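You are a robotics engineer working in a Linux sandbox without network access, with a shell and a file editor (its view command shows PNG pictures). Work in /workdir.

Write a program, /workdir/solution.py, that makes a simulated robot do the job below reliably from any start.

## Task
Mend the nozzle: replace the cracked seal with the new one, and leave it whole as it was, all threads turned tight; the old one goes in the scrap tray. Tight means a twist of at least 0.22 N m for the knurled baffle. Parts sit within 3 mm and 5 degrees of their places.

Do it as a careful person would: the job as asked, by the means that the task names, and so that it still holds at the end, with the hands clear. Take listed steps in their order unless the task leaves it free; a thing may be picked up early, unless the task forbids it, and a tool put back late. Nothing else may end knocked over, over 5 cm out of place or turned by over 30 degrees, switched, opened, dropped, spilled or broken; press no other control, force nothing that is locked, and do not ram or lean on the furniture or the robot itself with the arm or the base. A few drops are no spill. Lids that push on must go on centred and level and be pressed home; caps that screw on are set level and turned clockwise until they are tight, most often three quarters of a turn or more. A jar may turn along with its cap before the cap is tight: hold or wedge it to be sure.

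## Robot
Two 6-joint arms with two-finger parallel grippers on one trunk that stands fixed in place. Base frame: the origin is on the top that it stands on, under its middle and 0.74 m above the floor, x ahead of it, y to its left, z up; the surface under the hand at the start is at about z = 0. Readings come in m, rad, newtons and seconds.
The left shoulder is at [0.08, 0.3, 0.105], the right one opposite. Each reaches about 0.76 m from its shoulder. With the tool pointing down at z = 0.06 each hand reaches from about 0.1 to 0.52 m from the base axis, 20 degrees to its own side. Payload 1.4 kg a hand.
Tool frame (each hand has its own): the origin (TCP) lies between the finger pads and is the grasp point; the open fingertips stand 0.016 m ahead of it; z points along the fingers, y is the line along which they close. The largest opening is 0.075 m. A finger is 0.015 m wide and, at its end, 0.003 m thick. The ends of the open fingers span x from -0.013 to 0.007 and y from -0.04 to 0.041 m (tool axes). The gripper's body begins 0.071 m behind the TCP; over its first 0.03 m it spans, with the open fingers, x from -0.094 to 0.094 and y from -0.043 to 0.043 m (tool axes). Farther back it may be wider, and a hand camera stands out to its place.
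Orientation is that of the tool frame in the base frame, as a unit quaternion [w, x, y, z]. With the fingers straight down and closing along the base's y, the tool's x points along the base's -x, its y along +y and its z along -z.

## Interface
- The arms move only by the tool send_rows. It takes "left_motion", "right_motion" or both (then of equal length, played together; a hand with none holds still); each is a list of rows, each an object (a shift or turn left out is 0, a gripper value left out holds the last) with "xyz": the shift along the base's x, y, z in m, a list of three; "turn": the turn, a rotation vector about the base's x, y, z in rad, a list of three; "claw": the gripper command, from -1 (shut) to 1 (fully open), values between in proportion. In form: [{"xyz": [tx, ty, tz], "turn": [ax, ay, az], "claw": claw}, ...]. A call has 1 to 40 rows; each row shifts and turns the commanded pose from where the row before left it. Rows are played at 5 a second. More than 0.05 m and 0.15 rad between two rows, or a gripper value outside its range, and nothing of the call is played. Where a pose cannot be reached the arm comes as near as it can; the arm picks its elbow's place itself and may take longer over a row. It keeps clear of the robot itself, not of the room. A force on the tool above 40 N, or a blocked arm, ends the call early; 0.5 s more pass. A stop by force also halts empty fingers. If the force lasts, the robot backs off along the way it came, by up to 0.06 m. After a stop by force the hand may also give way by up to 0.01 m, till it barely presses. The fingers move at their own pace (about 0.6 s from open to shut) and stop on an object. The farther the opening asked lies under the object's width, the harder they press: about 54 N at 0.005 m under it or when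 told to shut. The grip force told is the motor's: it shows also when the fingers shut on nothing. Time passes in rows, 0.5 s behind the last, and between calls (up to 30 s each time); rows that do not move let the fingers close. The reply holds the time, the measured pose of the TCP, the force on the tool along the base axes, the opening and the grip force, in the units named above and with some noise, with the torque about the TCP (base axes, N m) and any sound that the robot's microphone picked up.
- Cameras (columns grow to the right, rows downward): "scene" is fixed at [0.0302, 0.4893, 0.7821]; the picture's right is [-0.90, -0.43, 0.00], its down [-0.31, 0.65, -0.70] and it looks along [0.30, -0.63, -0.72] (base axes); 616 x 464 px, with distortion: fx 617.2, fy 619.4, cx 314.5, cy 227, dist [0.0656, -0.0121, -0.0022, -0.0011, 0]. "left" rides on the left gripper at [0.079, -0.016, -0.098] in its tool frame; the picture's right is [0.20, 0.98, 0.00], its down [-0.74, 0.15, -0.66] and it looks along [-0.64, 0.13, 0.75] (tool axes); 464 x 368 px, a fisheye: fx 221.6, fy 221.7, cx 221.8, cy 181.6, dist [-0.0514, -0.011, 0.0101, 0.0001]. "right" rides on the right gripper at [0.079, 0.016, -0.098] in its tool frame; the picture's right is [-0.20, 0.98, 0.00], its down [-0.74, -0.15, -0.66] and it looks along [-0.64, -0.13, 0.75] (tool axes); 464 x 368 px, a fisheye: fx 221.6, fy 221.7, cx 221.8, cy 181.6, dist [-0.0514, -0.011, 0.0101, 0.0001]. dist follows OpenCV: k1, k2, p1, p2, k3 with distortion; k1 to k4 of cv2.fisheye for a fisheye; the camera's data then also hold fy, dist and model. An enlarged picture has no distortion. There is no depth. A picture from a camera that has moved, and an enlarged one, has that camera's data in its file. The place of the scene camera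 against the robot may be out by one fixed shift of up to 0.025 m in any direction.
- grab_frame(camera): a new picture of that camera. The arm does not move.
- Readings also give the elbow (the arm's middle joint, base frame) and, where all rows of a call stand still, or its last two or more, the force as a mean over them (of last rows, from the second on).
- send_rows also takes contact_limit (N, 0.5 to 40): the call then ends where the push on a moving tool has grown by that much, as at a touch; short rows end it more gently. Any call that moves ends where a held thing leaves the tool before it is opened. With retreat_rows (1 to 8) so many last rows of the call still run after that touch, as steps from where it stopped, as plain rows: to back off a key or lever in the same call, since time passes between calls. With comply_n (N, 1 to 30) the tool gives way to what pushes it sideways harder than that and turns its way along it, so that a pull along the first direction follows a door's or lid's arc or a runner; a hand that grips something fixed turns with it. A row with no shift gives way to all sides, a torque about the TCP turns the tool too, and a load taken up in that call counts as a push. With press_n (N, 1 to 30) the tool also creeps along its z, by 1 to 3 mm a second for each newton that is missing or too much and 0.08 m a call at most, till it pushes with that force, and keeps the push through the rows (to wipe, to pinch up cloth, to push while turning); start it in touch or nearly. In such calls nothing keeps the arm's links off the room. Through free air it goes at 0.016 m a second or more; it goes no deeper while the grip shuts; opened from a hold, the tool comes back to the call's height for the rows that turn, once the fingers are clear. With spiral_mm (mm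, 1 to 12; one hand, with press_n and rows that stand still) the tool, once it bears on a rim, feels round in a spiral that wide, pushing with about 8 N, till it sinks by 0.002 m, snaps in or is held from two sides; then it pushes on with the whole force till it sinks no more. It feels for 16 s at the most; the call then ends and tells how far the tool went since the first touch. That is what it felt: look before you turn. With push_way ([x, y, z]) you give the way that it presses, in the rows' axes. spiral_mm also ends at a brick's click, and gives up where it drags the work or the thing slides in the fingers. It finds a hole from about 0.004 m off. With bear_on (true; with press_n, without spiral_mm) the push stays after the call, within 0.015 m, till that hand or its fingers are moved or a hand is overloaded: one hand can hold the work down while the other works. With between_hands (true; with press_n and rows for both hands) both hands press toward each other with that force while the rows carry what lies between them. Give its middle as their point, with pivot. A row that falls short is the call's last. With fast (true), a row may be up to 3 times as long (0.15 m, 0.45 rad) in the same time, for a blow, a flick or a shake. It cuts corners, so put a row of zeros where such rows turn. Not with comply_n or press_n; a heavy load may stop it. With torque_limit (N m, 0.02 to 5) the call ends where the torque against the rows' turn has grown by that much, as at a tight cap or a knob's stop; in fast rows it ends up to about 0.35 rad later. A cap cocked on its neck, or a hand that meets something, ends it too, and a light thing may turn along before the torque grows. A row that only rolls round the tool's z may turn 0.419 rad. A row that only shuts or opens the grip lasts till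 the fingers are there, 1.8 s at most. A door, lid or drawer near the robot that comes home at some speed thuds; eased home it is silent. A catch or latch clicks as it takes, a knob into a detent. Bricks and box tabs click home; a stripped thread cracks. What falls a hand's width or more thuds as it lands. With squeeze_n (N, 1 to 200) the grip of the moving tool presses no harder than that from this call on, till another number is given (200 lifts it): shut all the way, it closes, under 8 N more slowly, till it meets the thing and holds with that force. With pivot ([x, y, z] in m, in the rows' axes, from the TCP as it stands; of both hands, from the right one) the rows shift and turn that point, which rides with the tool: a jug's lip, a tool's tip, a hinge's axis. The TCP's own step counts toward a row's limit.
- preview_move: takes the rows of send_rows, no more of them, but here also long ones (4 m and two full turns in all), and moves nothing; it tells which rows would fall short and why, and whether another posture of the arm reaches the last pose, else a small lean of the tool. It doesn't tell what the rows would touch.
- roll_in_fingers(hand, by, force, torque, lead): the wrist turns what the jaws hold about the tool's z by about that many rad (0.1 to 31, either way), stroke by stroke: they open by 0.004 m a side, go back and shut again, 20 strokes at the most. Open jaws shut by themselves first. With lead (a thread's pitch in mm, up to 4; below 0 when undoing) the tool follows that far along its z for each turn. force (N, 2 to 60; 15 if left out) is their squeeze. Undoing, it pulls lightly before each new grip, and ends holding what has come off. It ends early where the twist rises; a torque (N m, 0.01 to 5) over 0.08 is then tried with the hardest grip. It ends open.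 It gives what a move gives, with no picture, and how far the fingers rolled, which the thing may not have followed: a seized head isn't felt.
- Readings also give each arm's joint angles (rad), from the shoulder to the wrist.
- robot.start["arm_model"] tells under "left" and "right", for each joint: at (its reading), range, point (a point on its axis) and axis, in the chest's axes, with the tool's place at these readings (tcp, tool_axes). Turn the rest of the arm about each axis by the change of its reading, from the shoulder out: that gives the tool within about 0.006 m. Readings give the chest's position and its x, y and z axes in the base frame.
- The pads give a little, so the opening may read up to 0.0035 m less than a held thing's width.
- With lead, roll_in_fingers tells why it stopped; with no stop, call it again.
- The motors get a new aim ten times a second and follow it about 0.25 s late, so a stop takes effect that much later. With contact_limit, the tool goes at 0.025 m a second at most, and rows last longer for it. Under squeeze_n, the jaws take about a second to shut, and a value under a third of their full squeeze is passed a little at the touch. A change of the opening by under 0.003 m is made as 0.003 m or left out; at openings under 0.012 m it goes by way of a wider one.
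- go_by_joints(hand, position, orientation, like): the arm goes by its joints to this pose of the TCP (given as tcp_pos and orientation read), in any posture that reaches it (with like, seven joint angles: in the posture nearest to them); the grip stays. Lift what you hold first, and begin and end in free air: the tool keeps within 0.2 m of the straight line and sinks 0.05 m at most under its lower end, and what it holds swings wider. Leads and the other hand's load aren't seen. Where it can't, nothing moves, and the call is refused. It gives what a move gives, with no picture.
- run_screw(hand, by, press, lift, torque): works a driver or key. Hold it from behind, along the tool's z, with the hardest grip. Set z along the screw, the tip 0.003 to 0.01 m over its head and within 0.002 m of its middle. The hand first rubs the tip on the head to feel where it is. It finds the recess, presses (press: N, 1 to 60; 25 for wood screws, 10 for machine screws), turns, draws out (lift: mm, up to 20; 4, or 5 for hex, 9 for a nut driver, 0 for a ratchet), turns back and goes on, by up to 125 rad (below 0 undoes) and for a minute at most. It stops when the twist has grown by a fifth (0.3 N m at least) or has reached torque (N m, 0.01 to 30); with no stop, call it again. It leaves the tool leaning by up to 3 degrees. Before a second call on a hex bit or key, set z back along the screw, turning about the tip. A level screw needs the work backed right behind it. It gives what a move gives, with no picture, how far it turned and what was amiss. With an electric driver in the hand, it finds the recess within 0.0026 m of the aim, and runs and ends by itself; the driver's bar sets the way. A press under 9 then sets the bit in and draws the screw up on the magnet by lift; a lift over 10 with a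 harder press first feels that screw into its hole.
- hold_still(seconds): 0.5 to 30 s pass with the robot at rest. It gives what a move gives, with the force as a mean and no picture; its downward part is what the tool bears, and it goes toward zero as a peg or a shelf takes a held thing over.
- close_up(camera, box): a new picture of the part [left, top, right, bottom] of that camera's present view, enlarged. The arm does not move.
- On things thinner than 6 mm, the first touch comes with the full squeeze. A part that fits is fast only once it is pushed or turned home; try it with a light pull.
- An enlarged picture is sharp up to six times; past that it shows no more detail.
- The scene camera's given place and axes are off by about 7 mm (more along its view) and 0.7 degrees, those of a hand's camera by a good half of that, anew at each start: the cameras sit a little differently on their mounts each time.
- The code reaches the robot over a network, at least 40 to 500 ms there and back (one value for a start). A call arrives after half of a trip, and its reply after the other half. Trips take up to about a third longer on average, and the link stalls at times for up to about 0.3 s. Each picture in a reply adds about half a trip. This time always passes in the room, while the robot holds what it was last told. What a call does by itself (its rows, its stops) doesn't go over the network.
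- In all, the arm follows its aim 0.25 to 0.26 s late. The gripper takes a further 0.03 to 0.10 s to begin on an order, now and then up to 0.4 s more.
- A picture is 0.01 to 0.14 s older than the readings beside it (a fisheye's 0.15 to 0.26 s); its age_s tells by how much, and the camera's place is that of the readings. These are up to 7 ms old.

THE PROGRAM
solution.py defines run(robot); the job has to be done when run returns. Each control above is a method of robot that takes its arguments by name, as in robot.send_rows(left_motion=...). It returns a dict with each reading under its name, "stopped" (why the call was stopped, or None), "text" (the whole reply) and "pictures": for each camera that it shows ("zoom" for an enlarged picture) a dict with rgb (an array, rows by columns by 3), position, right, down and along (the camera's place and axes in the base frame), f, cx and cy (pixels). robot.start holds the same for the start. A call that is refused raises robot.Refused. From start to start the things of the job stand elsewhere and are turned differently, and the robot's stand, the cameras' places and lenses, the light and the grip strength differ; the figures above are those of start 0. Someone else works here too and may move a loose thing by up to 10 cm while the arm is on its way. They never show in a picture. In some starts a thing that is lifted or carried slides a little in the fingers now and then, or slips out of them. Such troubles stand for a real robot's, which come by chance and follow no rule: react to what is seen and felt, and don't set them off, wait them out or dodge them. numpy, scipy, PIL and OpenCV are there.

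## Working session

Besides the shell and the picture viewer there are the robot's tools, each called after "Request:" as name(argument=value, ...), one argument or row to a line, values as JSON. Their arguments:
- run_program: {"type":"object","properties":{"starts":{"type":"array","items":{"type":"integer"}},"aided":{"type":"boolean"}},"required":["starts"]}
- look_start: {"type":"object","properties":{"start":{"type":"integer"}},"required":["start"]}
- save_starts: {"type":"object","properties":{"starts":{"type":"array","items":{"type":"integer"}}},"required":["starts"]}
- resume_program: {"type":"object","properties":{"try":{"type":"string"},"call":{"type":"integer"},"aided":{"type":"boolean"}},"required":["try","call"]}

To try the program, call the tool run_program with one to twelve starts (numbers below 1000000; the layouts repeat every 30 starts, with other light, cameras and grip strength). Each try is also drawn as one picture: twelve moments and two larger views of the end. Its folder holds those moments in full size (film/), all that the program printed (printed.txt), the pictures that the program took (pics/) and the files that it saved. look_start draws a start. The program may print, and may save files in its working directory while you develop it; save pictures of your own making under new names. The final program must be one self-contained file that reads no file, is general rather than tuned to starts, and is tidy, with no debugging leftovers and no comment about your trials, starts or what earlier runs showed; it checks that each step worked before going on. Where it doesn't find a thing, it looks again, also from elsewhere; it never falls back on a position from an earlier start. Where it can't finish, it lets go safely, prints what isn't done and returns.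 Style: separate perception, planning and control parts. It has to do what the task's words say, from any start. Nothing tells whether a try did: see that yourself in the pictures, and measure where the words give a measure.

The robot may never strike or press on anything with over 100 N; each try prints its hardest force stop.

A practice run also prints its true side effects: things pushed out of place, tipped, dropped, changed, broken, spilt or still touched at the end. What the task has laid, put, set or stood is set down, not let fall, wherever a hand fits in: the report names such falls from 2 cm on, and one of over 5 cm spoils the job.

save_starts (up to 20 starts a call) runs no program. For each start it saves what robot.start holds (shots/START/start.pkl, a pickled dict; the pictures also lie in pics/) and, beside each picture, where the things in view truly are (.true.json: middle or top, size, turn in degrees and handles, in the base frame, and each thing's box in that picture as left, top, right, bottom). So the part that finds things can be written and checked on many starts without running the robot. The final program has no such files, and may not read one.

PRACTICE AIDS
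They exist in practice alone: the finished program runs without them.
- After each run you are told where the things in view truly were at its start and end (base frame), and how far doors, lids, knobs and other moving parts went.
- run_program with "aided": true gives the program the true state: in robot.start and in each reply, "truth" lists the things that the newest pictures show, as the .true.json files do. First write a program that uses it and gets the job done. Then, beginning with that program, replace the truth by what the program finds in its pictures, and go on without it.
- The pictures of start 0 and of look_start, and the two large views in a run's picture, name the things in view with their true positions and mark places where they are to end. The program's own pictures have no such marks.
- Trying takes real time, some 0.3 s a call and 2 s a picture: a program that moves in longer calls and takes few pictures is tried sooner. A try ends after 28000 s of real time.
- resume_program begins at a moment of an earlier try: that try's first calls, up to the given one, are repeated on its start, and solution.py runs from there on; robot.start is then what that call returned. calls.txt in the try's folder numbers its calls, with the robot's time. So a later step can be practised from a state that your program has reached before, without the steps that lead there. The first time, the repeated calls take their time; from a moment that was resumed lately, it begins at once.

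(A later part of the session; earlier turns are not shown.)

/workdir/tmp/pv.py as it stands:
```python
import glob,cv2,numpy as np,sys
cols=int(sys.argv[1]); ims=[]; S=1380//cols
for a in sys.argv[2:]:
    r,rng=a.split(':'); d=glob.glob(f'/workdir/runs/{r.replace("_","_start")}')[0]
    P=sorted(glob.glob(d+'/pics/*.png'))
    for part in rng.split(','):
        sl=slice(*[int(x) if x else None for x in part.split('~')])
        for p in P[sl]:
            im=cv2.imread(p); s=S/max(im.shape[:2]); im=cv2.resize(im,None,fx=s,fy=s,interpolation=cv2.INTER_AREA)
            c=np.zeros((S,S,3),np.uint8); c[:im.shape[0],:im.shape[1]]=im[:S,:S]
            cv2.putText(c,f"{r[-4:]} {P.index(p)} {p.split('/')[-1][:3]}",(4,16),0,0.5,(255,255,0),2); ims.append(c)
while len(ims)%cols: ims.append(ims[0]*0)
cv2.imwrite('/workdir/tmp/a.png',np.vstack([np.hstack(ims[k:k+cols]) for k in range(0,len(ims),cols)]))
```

Request:
run_program(
  starts=[7020,7021,7022,7023,7025,7026,7027,7028,7029,7030,7031,7035],
)

```text
start 7020: the program ran to its end; ended at 669 s after 349 calls; force stops 0; side effects: none; picture: runs/067_start7020/film.png
truly, at the start (base frame, m): new seal middle [0.266, 0.113, 0.006], turned -42.0 degrees; flow ring middle [0.28, -0.065, 0.054], turned -90.0 degrees; pattern sleeve middle [0.28, -0.065, 0.078], turned -90.0 degrees; toothed ring middle [0.28, -0.065, 0.1], turned -90.0 degrees; knurled baffle middle [0.28, -0.065, 0.114], turned -90.0 degrees; cracked seal middle [0.28, -0.065, 0.042], turned -90.0 degrees; scrap tray top [0.285, -0.305, 0.004], turned -90.0 degrees; scrap tray middle [0.285, -0.305, 0.015], turned -90.0 degrees; leaflet middle [0.526, -0.042, 0.133], turned -109.0 degrees
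truly, at the end (base frame, m): new seal middle [0.279, -0.065, 0.041], turned 4.0 degrees; flow ring middle [0.28, -0.064, 0.054], turned -90.0 degrees; pattern sleeve middle [0.28, -0.066, 0.078], turned -89.0 degrees; toothed ring middle [0.28, -0.066, 0.1], turned -89.0 degrees; knurled baffle middle [0.28, -0.065, 0.114], turned -155.0 degrees; cracked seal middle [0.285, -0.307, 0.01], turned -136.0 degrees; scrap tray top [0.285, -0.305, 0.004], turned -90.0 degrees; scrap tray middle [0.285, -0.305, 0.015], turned -90.0 degrees; leaflet middle [0.526, -0.042, 0.133], turned -109.0 degrees; gauge rest middle [0.325, 0.8, 0.01], turned -90.0 degrees
The nozzle is mended.

start 7021: the program ran to its end; ended at 615 s after 354 calls; force stops 0; side effects: none; picture: runs/067_start7021/film.png
truly, at the start (base frame, m): new seal middle [0.228, -0.201, 0.006], turned 118.0 degrees; flow ring middle [0.315, -0.131, 0.054], turned -45.0 degrees; pattern sleeve middle [0.315, -0.131, 0.078], turned -45.0 degrees; toothed ring middle [0.315, -0.131, 0.1], turned -45.0 degrees; knurled baffle middle [0.315, -0.131, 0.114], turned -45.0 degrees; cracked seal middle [0.315, -0.131, 0.042], turned -45.0 degrees; scrap tray top [0.488, -0.297, 0.004], turned -45.0 degrees; scrap tray middle [0.488, -0.297, 0.015], turned -45.0 degrees; leaflet middle [0.479, 0.11, 0.133], turned -60.0 degrees
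truly, at the end (base frame, m): new seal middle [0.314, -0.13, 0.041], turned 153.0 degrees; flow ring middle [0.315, -0.13, 0.054], turned -43.0 degrees; pattern sleeve middle [0.316, -0.131, 0.078], turned -44.0 degrees; toothed ring middle [0.314, -0.132, 0.1], turned -41.0 degrees; knurled baffle middle [0.315, -0.131, 0.114], turned -104.0 degrees; cracked seal middle [0.487, -0.297, 0.01], turned -48.0 degrees; scrap tray top [0.488, -0.297, 0.004], turned -45.0 degrees; scrap tray middle [0.488, -0.297, 0.015], turned -45.0 degrees
The nozzle is mended.

start 7022: the program ran to its end; ended at 710 s after 341 calls; force stops 0; side effects: none; picture: runs/067_start7022/film.png
truly, at the start (base frame, m): new seal middle [0.267, 0.148, 0.006], turned -107.0 degrees; flow ring middle [0.28, -0.065, 0.054], turned -90.0 degrees; pattern sleeve middle [0.28, -0.065, 0.078], turned -90.0 degrees; toothed ring middle [0.28, -0.065, 0.1], turned -90.0 degrees; knurled baffle middle [0.28, -0.065, 0.114], turned -90.0 degrees; cracked seal middle [0.28, -0.065, 0.042], turned -90.0 degrees; scrap tray top [0.285, -0.305, 0.004], turned -90.0 degrees; scrap tray middle [0.285, -0.305, 0.015], turned -90.0 degrees; leaflet middle [0.501, 0.031, 0.133], turned -101.0 degrees
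truly, at the end (base frame, m): new seal middle [0.28, -0.066, 0.041], turned -59.0 degrees; flow ring middle [0.28, -0.064, 0.054], turned -89.0 degrees; pattern sleeve middle [0.28, -0.064, 0.078], turned -89.0 degrees; toothed ring middle [0.279, -0.065, 0.1], turned -88.0 degrees; knurled baffle middle [0.28, -0.065, 0.114], turned -151.0 degrees; cracked seal middle [0.284, -0.304, 0.01], turned -135.0 degrees; scrap tray top [0.285, -0.305, 0.004], turned -90.0 degrees; scrap tray middle [0.285, -0.305, 0.015], turned -90.0 degrees; gauge rest middle [0.325, 0.8, 0.01], turned -90.0 degrees; leaflet middle [0.501, 0.031, 0.133], turned -101.0 degrees
The nozzle is mended.

start 7023: the program ran to its end; ended at 719 s after 404 calls; force stops 0; side effects: none; picture: runs/067_start7023/film.png
truly, at the start (base frame, m): new seal middle [0.161, 0.118, 0.006], turned 2.0 degrees; flow ring middle [0.315, -0.131, 0.054], turned -45.0 degrees; pattern sleeve middle [0.315, -0.131, 0.078], turned -45.0 degrees; toothed ring middle [0.315, -0.131, 0.1], turned -45.0 degrees; knurled baffle middle [0.315, -0.131, 0.114], turned -45.0 degrees; cracked seal middle [0.315, -0.131, 0.042], turned -45.0 degrees; scrap tray top [0.488, -0.297, 0.004], turned -45.0 degrees; scrap tray middle [0.488, -0.297, 0.015], turned -45.0 degrees; leaflet middle [0.476, -0.007, 0.133], turned -43.0 degrees
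truly, at the end (base frame, m): new seal middle [0.315, -0.131, 0.041], turned 36.0 degrees; flow ring middle [0.315, -0.132, 0.054], turned -37.0 degrees; pattern sleeve middle [0.314, -0.13, 0.078], turned -40.0 degrees; toothed ring middle [0.314, -0.131, 0.1], turned -42.0 degrees; knurled baffle middle [0.315, -0.131, 0.114], turned -124.0 degrees; cracked seal middle [0.49, -0.297, 0.01], turned -45.0 degrees; scrap tray top [0.489, -0.298, 0.004], turned -45.0 degrees; scrap tray middle [0.489, -0.298, 0.015], turned -45.0 degrees; leaflet middle [0.476, -0.007, 0.133], turned -43.0 degrees
Trying to take off the toothed ring: the toothed ring is not between the fingers.
Trying to put on the flow ring: the flow ring is no longer where it was.
The nozzle is mended.

start 7025: the program ran to its end; ended at 644 s after 346 calls; force stops 0; side effects: none; picture: runs/067_start7025/film.png
truly, at the start (base frame, m): new seal middle [0.262, 0.13, 0.006], turned 153.0 degrees; flow ring middle [0.23, -0.115, 0.054], turned -90.0 degrees; pattern sleeve middle [0.23, -0.115, 0.078], turned -90.0 degrees; toothed ring middle [0.23, -0.115, 0.1], turned -90.0 degrees; knurled baffle middle [0.23, -0.115, 0.114], turned -90.0 degrees; cracked seal middle [0.23, -0.115, 0.042], turned -90.0 degrees; scrap tray top [0.235, -0.355, 0.004], turned -90.0 degrees; scrap tray middle [0.235, -0.355, 0.015], turned -90.0 degrees; leaflet middle [0.542, -0.044, 0.133], turned -81.0 degrees
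truly, at the end (base frame, m): new seal middle [0.23, -0.115, 0.041], turned -158.0 degrees; flow ring middle [0.231, -0.115, 0.054], turned -89.0 degrees; pattern sleeve middle [0.23, -0.116, 0.078], turned -88.0 degrees; toothed ring middle [0.23, -0.114, 0.1], turned -88.0 degrees; knurled baffle middle [0.23, -0.115, 0.114], turned -152.0 degrees; cracked seal middle [0.234, -0.357, 0.01], turned -136.0 degrees; scrap tray top [0.235, -0.355, 0.004], turned -90.0 degrees; scrap tray middle [0.235, -0.355, 0.015], turned -90.0 degrees; gauge rest middle [0.275, 0.75, 0.01], turned -90.0 degrees; leaflet middle [0.542, -0.044, 0.133], turned -81.0 degrees
The nozzle is mended.

start 7026: the program ran to its end; ended at 797 s after 363 calls; force stops 0; side effects: none; picture: runs/067_start7026/film.png
truly, at the start (base frame, m): new seal middle [0.163, 0.038, 0.006], turned 131.0 degrees; flow ring middle [0.28, -0.065, 0.054], turned -90.0 degrees; pattern sleeve middle [0.28, -0.065, 0.078], turned -90.0 degrees; toothed ring middle [0.28, -0.065, 0.1], turned -90.0 degrees; knurled baffle middle [0.28, -0.065, 0.114], turned -90.0 degrees; cracked seal middle [0.28, -0.065, 0.042], turned -90.0 degrees; scrap tray top [0.285, -0.305, 0.004], turned -90.0 degrees; scrap tray middle [0.285, -0.305, 0.015], turned -90.0 degrees; leaflet middle [0.519, -0.031, 0.133], turned -86.0 degrees
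truly, at the end (base frame, m): new seal middle [0.28, -0.066, 0.041], turned 179.0 degrees; flow ring middle [0.28, -0.066, 0.054], turned -57.0 degrees; pattern sleeve middle [0.28, -0.066, 0.078], turned -89.0 degrees; toothed ring middle [0.28, -0.066, 0.1], turned -89.0 degrees; knurled baffle middle [0.28, -0.065, 0.114], turned -159.0 degrees; cracked seal middle [0.283, -0.314, 0.01], turned -135.0 degrees; scrap tray top [0.284, -0.311, 0.004], turned -90.0 degrees; scrap tray middle [0.284, -0.311, 0.015], turned -90.0 degrees; leaflet middle [0.519, -0.031, 0.133], turned -86.0 degrees; gauge rest middle [0.325, 0.8, 0.01], turned -90.0 degrees
Trying to take off the flow ring: the flow ring is not between the fingers.
The nozzle is mended.

start 7027: the program ran to its end; ended at 860 s after 380 calls; force stops 0; side effects: none; picture: runs/067_start7027/film.png
truly, at the start (base frame, m): new seal middle [0.33, 0.017, 0.006], turned -49.0 degrees; flow ring middle [0.28, -0.115, 0.054], turned -90.0 degrees; pattern sleeve middle [0.28, -0.115, 0.078], turned -90.0 degrees; toothed ring middle [0.28, -0.115, 0.1], turned -90.0 degrees; knurled baffle middle [0.28, -0.115, 0.114], turned -90.0 degrees; cracked seal middle [0.28, -0.115, 0.042], turned -90.0 degrees; scrap tray top [0.285, -0.355, 0.004], turned -90.0 degrees; leaflet middle [0.518, -0.204, 0.133], turned -83.0 degrees; scrap tray middle [0.285, -0.355, 0.015], turned -90.0 degrees
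truly, at the end (base frame, m): new seal middle [0.28, -0.116, 0.041], turned -6.0 degrees; flow ring middle [0.28, -0.116, 0.054], turned -36.0 degrees; pattern sleeve middle [0.28, -0.116, 0.078], turned -91.0 degrees; toothed ring middle [0.28, -0.116, 0.1], turned -94.0 degrees; knurled baffle middle [0.28, -0.115, 0.114], turned -177.0 degrees; cracked seal middle [0.284, -0.365, 0.01], turned -134.0 degrees; scrap tray top [0.284, -0.364, 0.004], turned -90.0 degrees; scrap tray middle [0.284, -0.364, 0.015], turned -90.0 degrees; leaflet middle [0.518, -0.204, 0.133], turned -83.0 degrees; gauge rest middle [0.325, 0.75, 0.01], turned -90.0 degrees
Trying to put on the flow ring: the flow ring is not between the fingers.
The nozzle is mended.

start 7028: the program ran to its end; ended at 918 s after 468 calls; force stops 0; side effects: none; picture: runs/067_start7028/film.png
truly, at the start (base frame, m): new seal middle [0.31, -0.124, 0.006], turned -119.0 degrees; flow ring middle [0.23, -0.065, 0.054], turned -90.0 degrees; pattern sleeve middle [0.23, -0.065, 0.078], turned -90.0 degrees; toothed ring middle [0.23, -0.065, 0.1], turned -90.0 degrees; knurled baffle middle [0.23, -0.065, 0.114], turned -90.0 degrees; cracked seal middle [0.23, -0.065, 0.042], turned -90.0 degrees; scrap tray top [0.235, -0.305, 0.004], turned -90.0 degrees; scrap tray middle [0.235, -0.305, 0.015], turned -90.0 degrees; leaflet middle [0.514, -0.054, 0.133], turned -108.0 degrees
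truly, at the end (base frame, m): new seal middle [0.231, -0.066, 0.041], turned -65.0 degrees; flow ring middle [0.23, -0.066, 0.054], turned -83.0 degrees; pattern sleeve middle [0.229, -0.065, 0.078], turned -121.0 degrees; toothed ring middle [0.23, -0.065, 0.1], turned -89.0 degrees; knurled baffle middle [0.23, -0.065, 0.114], turned -146.0 degrees; cracked seal middle [0.233, -0.307, 0.01], turned -143.0 degrees; scrap tray top [0.235, -0.305, 0.004], turned -90.0 degrees; scrap tray middle [0.235, -0.305, 0.015], turned -90.0 degrees; leaflet middle [0.514, -0.054, 0.133], turned -108.0 degrees
Trying to put on the pattern sleeve: the pattern sleeve is not between the fingers.
Trying to put on the pattern sleeve: the pattern sleeve sits askew in the fingers.
Trying to put on the pattern sleeve: the fingers did not get hold of the pattern sleeve.
The nozzle is mended.

start 7029: the program ran to its end; ended at 699 s after 379 calls; force stops 0; side effects: none; picture: runs/067_start7029/film.png
truly, at the start (base frame, m): new seal middle [0.115, -0.064, 0.006], turned 129.0 degrees; flow ring middle [0.23, -0.115, 0.054], turned -90.0 degrees; pattern sleeve middle [0.23, -0.115, 0.078], turned -90.0 degrees; toothed ring middle [0.23, -0.115, 0.1], turned -90.0 degrees; knurled baffle middle [0.23, -0.115, 0.114], turned -90.0 degrees; cracked seal middle [0.23, -0.115, 0.042], turned -90.0 degrees; scrap tray top [0.235, -0.355, 0.004], turned -90.0 degrees; scrap tray middle [0.235, -0.355, 0.015], turned -90.0 degrees; leaflet middle [0.514, -0.057, 0.133], turned -106.0 degrees
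truly, at the end (base frame, m): new seal middle [0.231, -0.116, 0.041], turned -178.0 degrees; flow ring middle [0.23, -0.116, 0.054], turned -89.0 degrees; pattern sleeve middle [0.23, -0.116, 0.078], turned -89.0 degrees; toothed ring middle [0.23, -0.116, 0.1], turned -89.0 degrees; knurled baffle middle [0.23, -0.115, 0.114], turned -169.0 degrees; cracked seal middle [0.23, -0.361, 0.01], turned -136.0 degrees; scrap tray top [0.234, -0.36, 0.004], turned -90.0 degrees; scrap tray middle [0.234, -0.36, 0.015], turned -90.0 degrees; leaflet middle [0.514, -0.057, 0.133], turned -106.0 degrees
The nozzle is mended.

start 7030: the program ran to its end; ended at 767 s after 377 calls; force stops 0; side effects: none; picture: runs/067_start7030/film.png
truly, at the start (base frame, m): new seal middle [0.325, 0.156, 0.006], turned -56.0 degrees; flow ring middle [0.28, -0.065, 0.054], turned -90.0 degrees; pattern sleeve middle [0.28, -0.065, 0.078], turned -90.0 degrees; toothed ring middle [0.28, -0.065, 0.1], turned -90.0 degrees; knurled baffle middle [0.28, -0.065, 0.114], turned -90.0 degrees; cracked seal middle [0.28, -0.065, 0.042], turned -90.0 degrees; scrap tray top [0.285, -0.305, 0.004], turned -90.0 degrees; scrap tray middle [0.285, -0.305, 0.015], turned -90.0 degrees; leaflet middle [0.534, -0.071, 0.133], turned -97.0 degrees
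truly, at the end (base frame, m): new seal middle [0.28, -0.064, 0.041], turned -11.0 degrees; flow ring middle [0.279, -0.065, 0.054], turned -89.0 degrees; pattern sleeve middle [0.279, -0.064, 0.078], turned -89.0 degrees; toothed ring middle [0.28, -0.064, 0.1], turned -88.0 degrees; knurled baffle middle [0.28, -0.065, 0.114], turned -144.0 degrees; cracked seal middle [0.285, -0.308, 0.01], turned -135.0 degrees; scrap tray top [0.285, -0.307, 0.004], turned -90.0 degrees; scrap tray middle [0.285, -0.307, 0.015], turned -90.0 degrees; leaflet middle [0.534, -0.071, 0.133], turned -97.0 degrees; gauge rest middle [0.325, 0.8, 0.01], turned -90.0 degrees
The nozzle is mended.

start 7031: the program ran to its end; ended at 710 s after 381 calls; force stops 0; side effects: none; picture: runs/067_start7031/film.png
truly, at the start (base frame, m): new seal middle [0.147, 0.111, 0.006], turned 16.0 degrees; flow ring middle [0.28, -0.065, 0.054], turned -90.0 degrees; pattern sleeve middle [0.28, -0.065, 0.078], turned -90.0 degrees; toothed ring middle [0.28, -0.065, 0.1], turned -90.0 degrees; knurled baffle middle [0.28, -0.065, 0.114], turned -90.0 degrees; cracked seal middle [0.28, -0.065, 0.042], turned -90.0 degrees; scrap tray top [0.285, -0.305, 0.004], turned -90.0 degrees; scrap tray middle [0.285, -0.305, 0.015], turned -90.0 degrees; leaflet middle [0.585, -0.045, 0.133], turned -90.0 degrees
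truly, at the end (base frame, m): new seal middle [0.28, -0.065, 0.041], turned 63.0 degrees; flow ring middle [0.28, -0.066, 0.054], turned -29.0 degrees; pattern sleeve middle [0.28, -0.065, 0.078], turned -88.0 degrees; toothed ring middle [0.28, -0.066, 0.1], turned -87.0 degrees; knurled baffle middle [0.28, -0.065, 0.114], turned -163.0 degrees; cracked seal middle [0.284, -0.314, 0.01], turned -135.0 degrees; scrap tray top [0.284, -0.311, 0.004], turned -90.0 degrees; scrap tray middle [0.284, -0.311, 0.015], turned -90.0 degrees; gauge rest middle [0.325, 0.8, 0.01], turned -90.0 degrees; leaflet middle [0.585, -0.045, 0.133], turned -90.0 degrees
Trying to put on the flow ring: the flow ring is no longer where it was.
The nozzle is mended.

start 7035: the program ran to its end; ended at 675 s after 392 calls; force stops 0; side effects: none; picture: runs/067_start7035/film.png
truly, at the start (base frame, m): new seal middle [0.246, -0.015, 0.006], turned -168.0 degrees; flow ring middle [0.315, -0.131, 0.054], turned -45.0 degrees; pattern sleeve middle [0.315, -0.131, 0.078], turned -45.0 degrees; toothed ring middle [0.315, -0.131, 0.1], turned -45.0 degrees; knurled baffle middle [0.315, -0.131, 0.114], turned -45.0 degrees; cracked seal middle [0.315, -0.131, 0.042], turned -45.0 degrees; scrap tray top [0.488, -0.297, 0.004], turned -45.0 degrees; scrap tray middle [0.488, -0.297, 0.015], turned -45.0 degrees; leaflet middle [0.466, 0.049, 0.133], turned -36.0 degrees
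truly, at the end (base frame, m): new seal middle [0.314, -0.131, 0.041], turned -133.0 degrees; flow ring middle [0.314, -0.131, 0.054], turned -43.0 degrees; pattern sleeve middle [0.315, -0.131, 0.078], turned -44.0 degrees; toothed ring middle [0.315, -0.131, 0.1], turned -42.0 degrees; knurled baffle middle [0.315, -0.131, 0.114], turned -121.0 degrees; cracked seal middle [0.486, -0.297, 0.01], turned -48.0 degrees; scrap tray top [0.488, -0.297, 0.004], turned -45.0 degrees; scrap tray middle [0.488, -0.297, 0.015], turned -45.0 degrees; leaflet middle [0.466, 0.049, 0.133], turned -36.0 degrees
Trying to put on the knurled baffle: the knurled baffle is not on the stem.
The nozzle is mended.
```

View /workdir/runs/067_start7028/film.png

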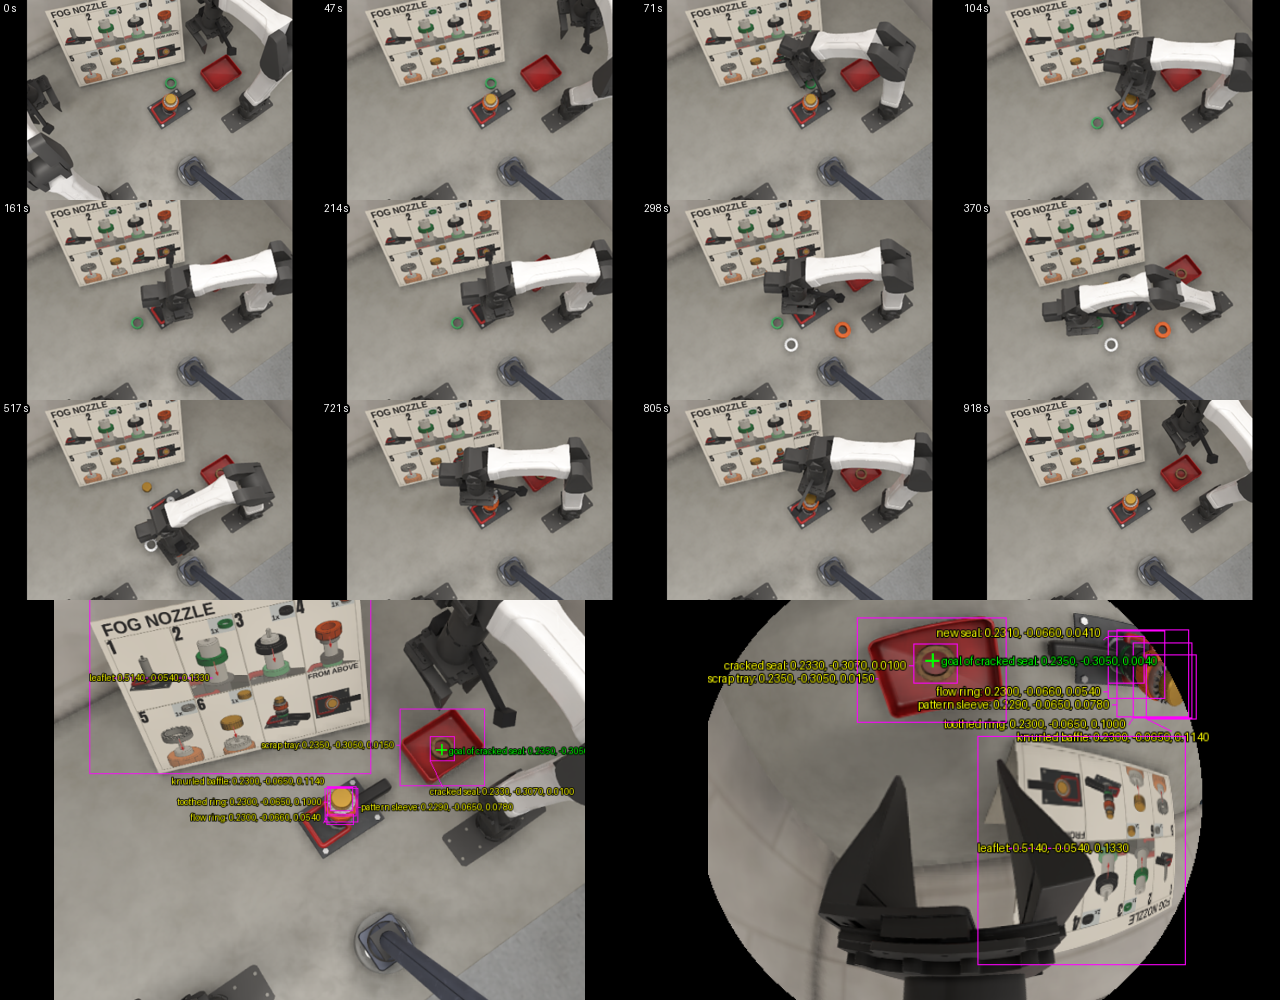

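View /workdir/runs/067_start7035/film.png

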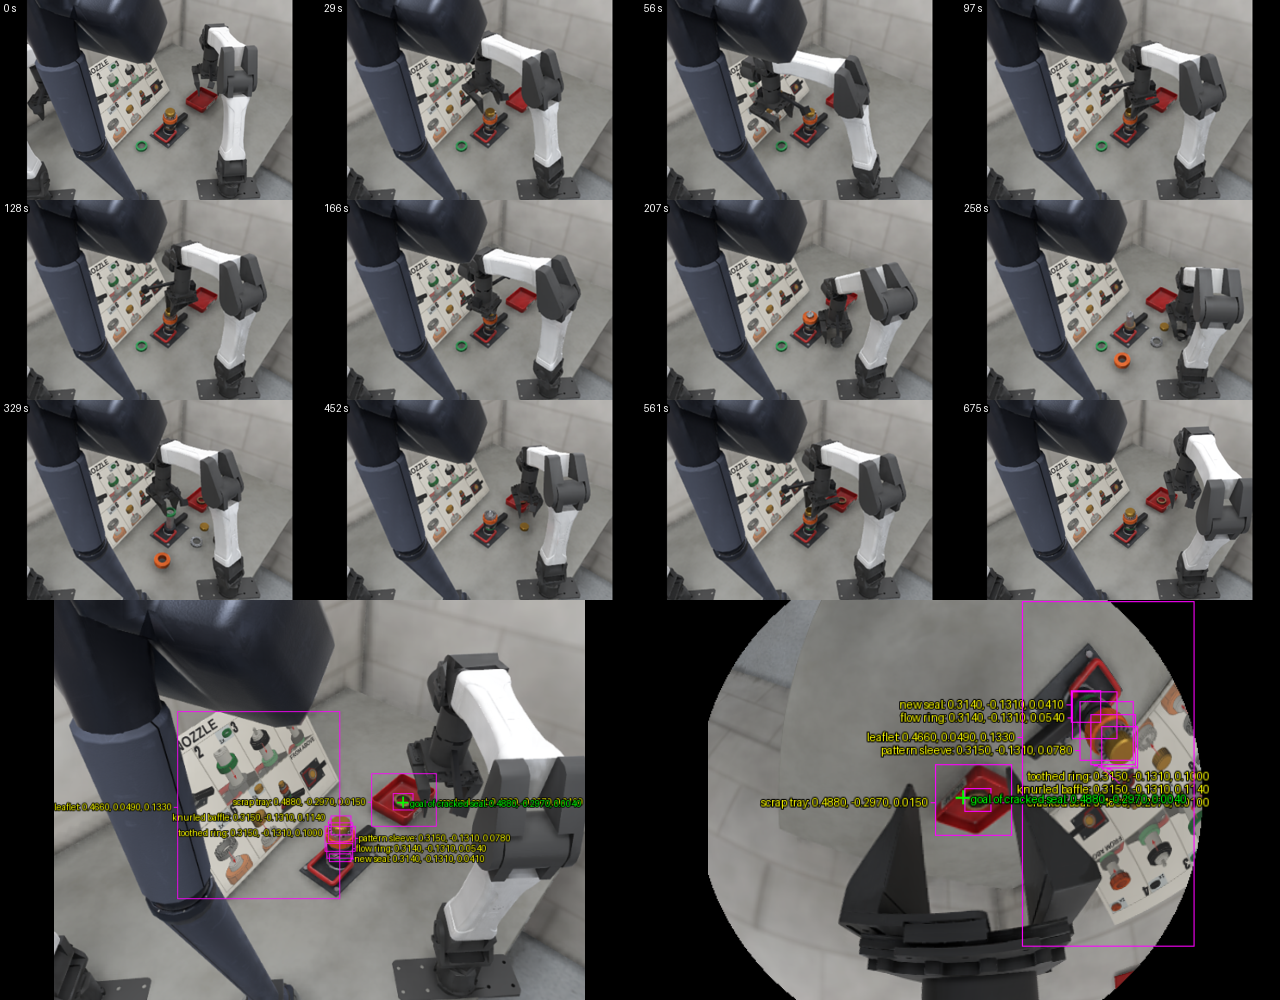

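```bash
cd /workdir && ls runs/067_start7035 runs/067_start7035/pics | head -100 | tr '\n' ' '; echo; grep -n -v "send_rows\|preview" runs/067_start7035/calls.txt | tail -22; cat runs/067_start7035/printed.txt
```

```text
runs/067_start7035: calls.txt film film.png pics printed.txt solution.py  runs/067_start7035/pics: 000_left.json 000_left.png 000_right.json 000_right.png 000_scene.json 000_scene.png 005_right.json 005_right.png 006_zoom.json 006_zoom.png 009_zoom.json 009_zoom.png 011_zoom.json 011_zoom.png 014_zoom.json 014_zoom.png 016_zoom.json 016_zoom.png 019_zoom.json 019_zoom.png 022_right.json 022_right.png 026_right.json 026_right.png 029_right.json 029_right.png 033_zoom.json 033_zoom.png 038_right.json 038_right.png 039_zoom.json 039_zoom.png 044_zoom.json 044_zoom.png 046_zoom.json 046_zoom.png 099_zoom.json 099_zoom.png 108_zoom.json 108_zoom.png 112_zoom.json 112_zoom.png 114_zoom.json 114_zoom.png 119_zoom.json 119_zoom.png 129_zoom.json 129_zoom.png 132_zoom.json 132_zoom.png 134_zoom.json 134_zoom.png 141_zoom.json 141_zoom.png 150_zoom.json 150_zoom.png 153_zoom.json 153_zoom.png 156_zoom.json 156_zoom.png 160_zoom.json 160_zoom.png 169_zoom.json 169_zoom.png 172_zoom.json 172_zoom.png 176_zoom.json 176_zoom.png 178_zoom.json 178_zoom.png 183_zoom.json 183_zoom.png 187_zoom.json 187_zoom.png 194_zoom.json 194_zoom.png 195_zoom.json 195_zoom.png 200_zoom.json 200_zoom.png 202_zoom.json 202_zoom.png 209_zoom.json 209_zoom.png 211_zoom.json 211_zoom.png 215_zoom.json 215_zoom.png 224_zoom.json 224_zoom.png 229_zoom.json 
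269:269 447.3 s close_up
273:273 452.5 s close_up
275:275 454.2 s close_up
281:281 461.9 s close_up
283:283 466.1 s close_up
288:288 470.2 s close_up
298:298 481.6 s close_up
301:301 488.9 s grab_frame
303:303 490.4 s close_up
304:304 495.8 s close_up
308:308 508.8 s close_up
310:310 510.3 s close_up
316:316 517.9 s close_up
318:318 520.7 s close_up
320:320 522.0 s close_up
326:326 528.5 s close_up
328:328 533.0 s close_up
331:331 538.3 s close_up
333:333 542.1 s close_up
386:386 665.8 s close_up
389:389 670.9 s close_up
390:390 671.0 s close_up
Trying to put on the knurled baffle: the knurled baffle is not on the stem.
The nozzle is mended.
```

```bash
cd /workdir && python3 tmp/pv.py 4 067_7035:-20~-8 && sed -n 283,305p runs/067_start7035/calls.txt | tr '\n' ';'
```

```text
283 466.1 s close_up;284 467.3 s send_rows;285 468.2 s send_rows;286 469.2 s send_rows;287 470.2 s send_rows;288 470.2 s close_up;289 471.4 s send_rows;290 472.8 s send_rows;291 474.0 s send_rows;292 475.3 s send_rows;293 476.5 s send_rows;294 477.6 s send_rows;295 478.6 s send_rows;296 480.2 s send_rows;297 481.6 s send_rows;298 481.6 s close_up;299 487.9 s send_rows;300 488.9 s send_rows;301 488.9 s grab_frame;302 490.3 s send_rows;303 490.4 s close_up;304 495.8 s close_up;305 505.5 s preview_move;
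```

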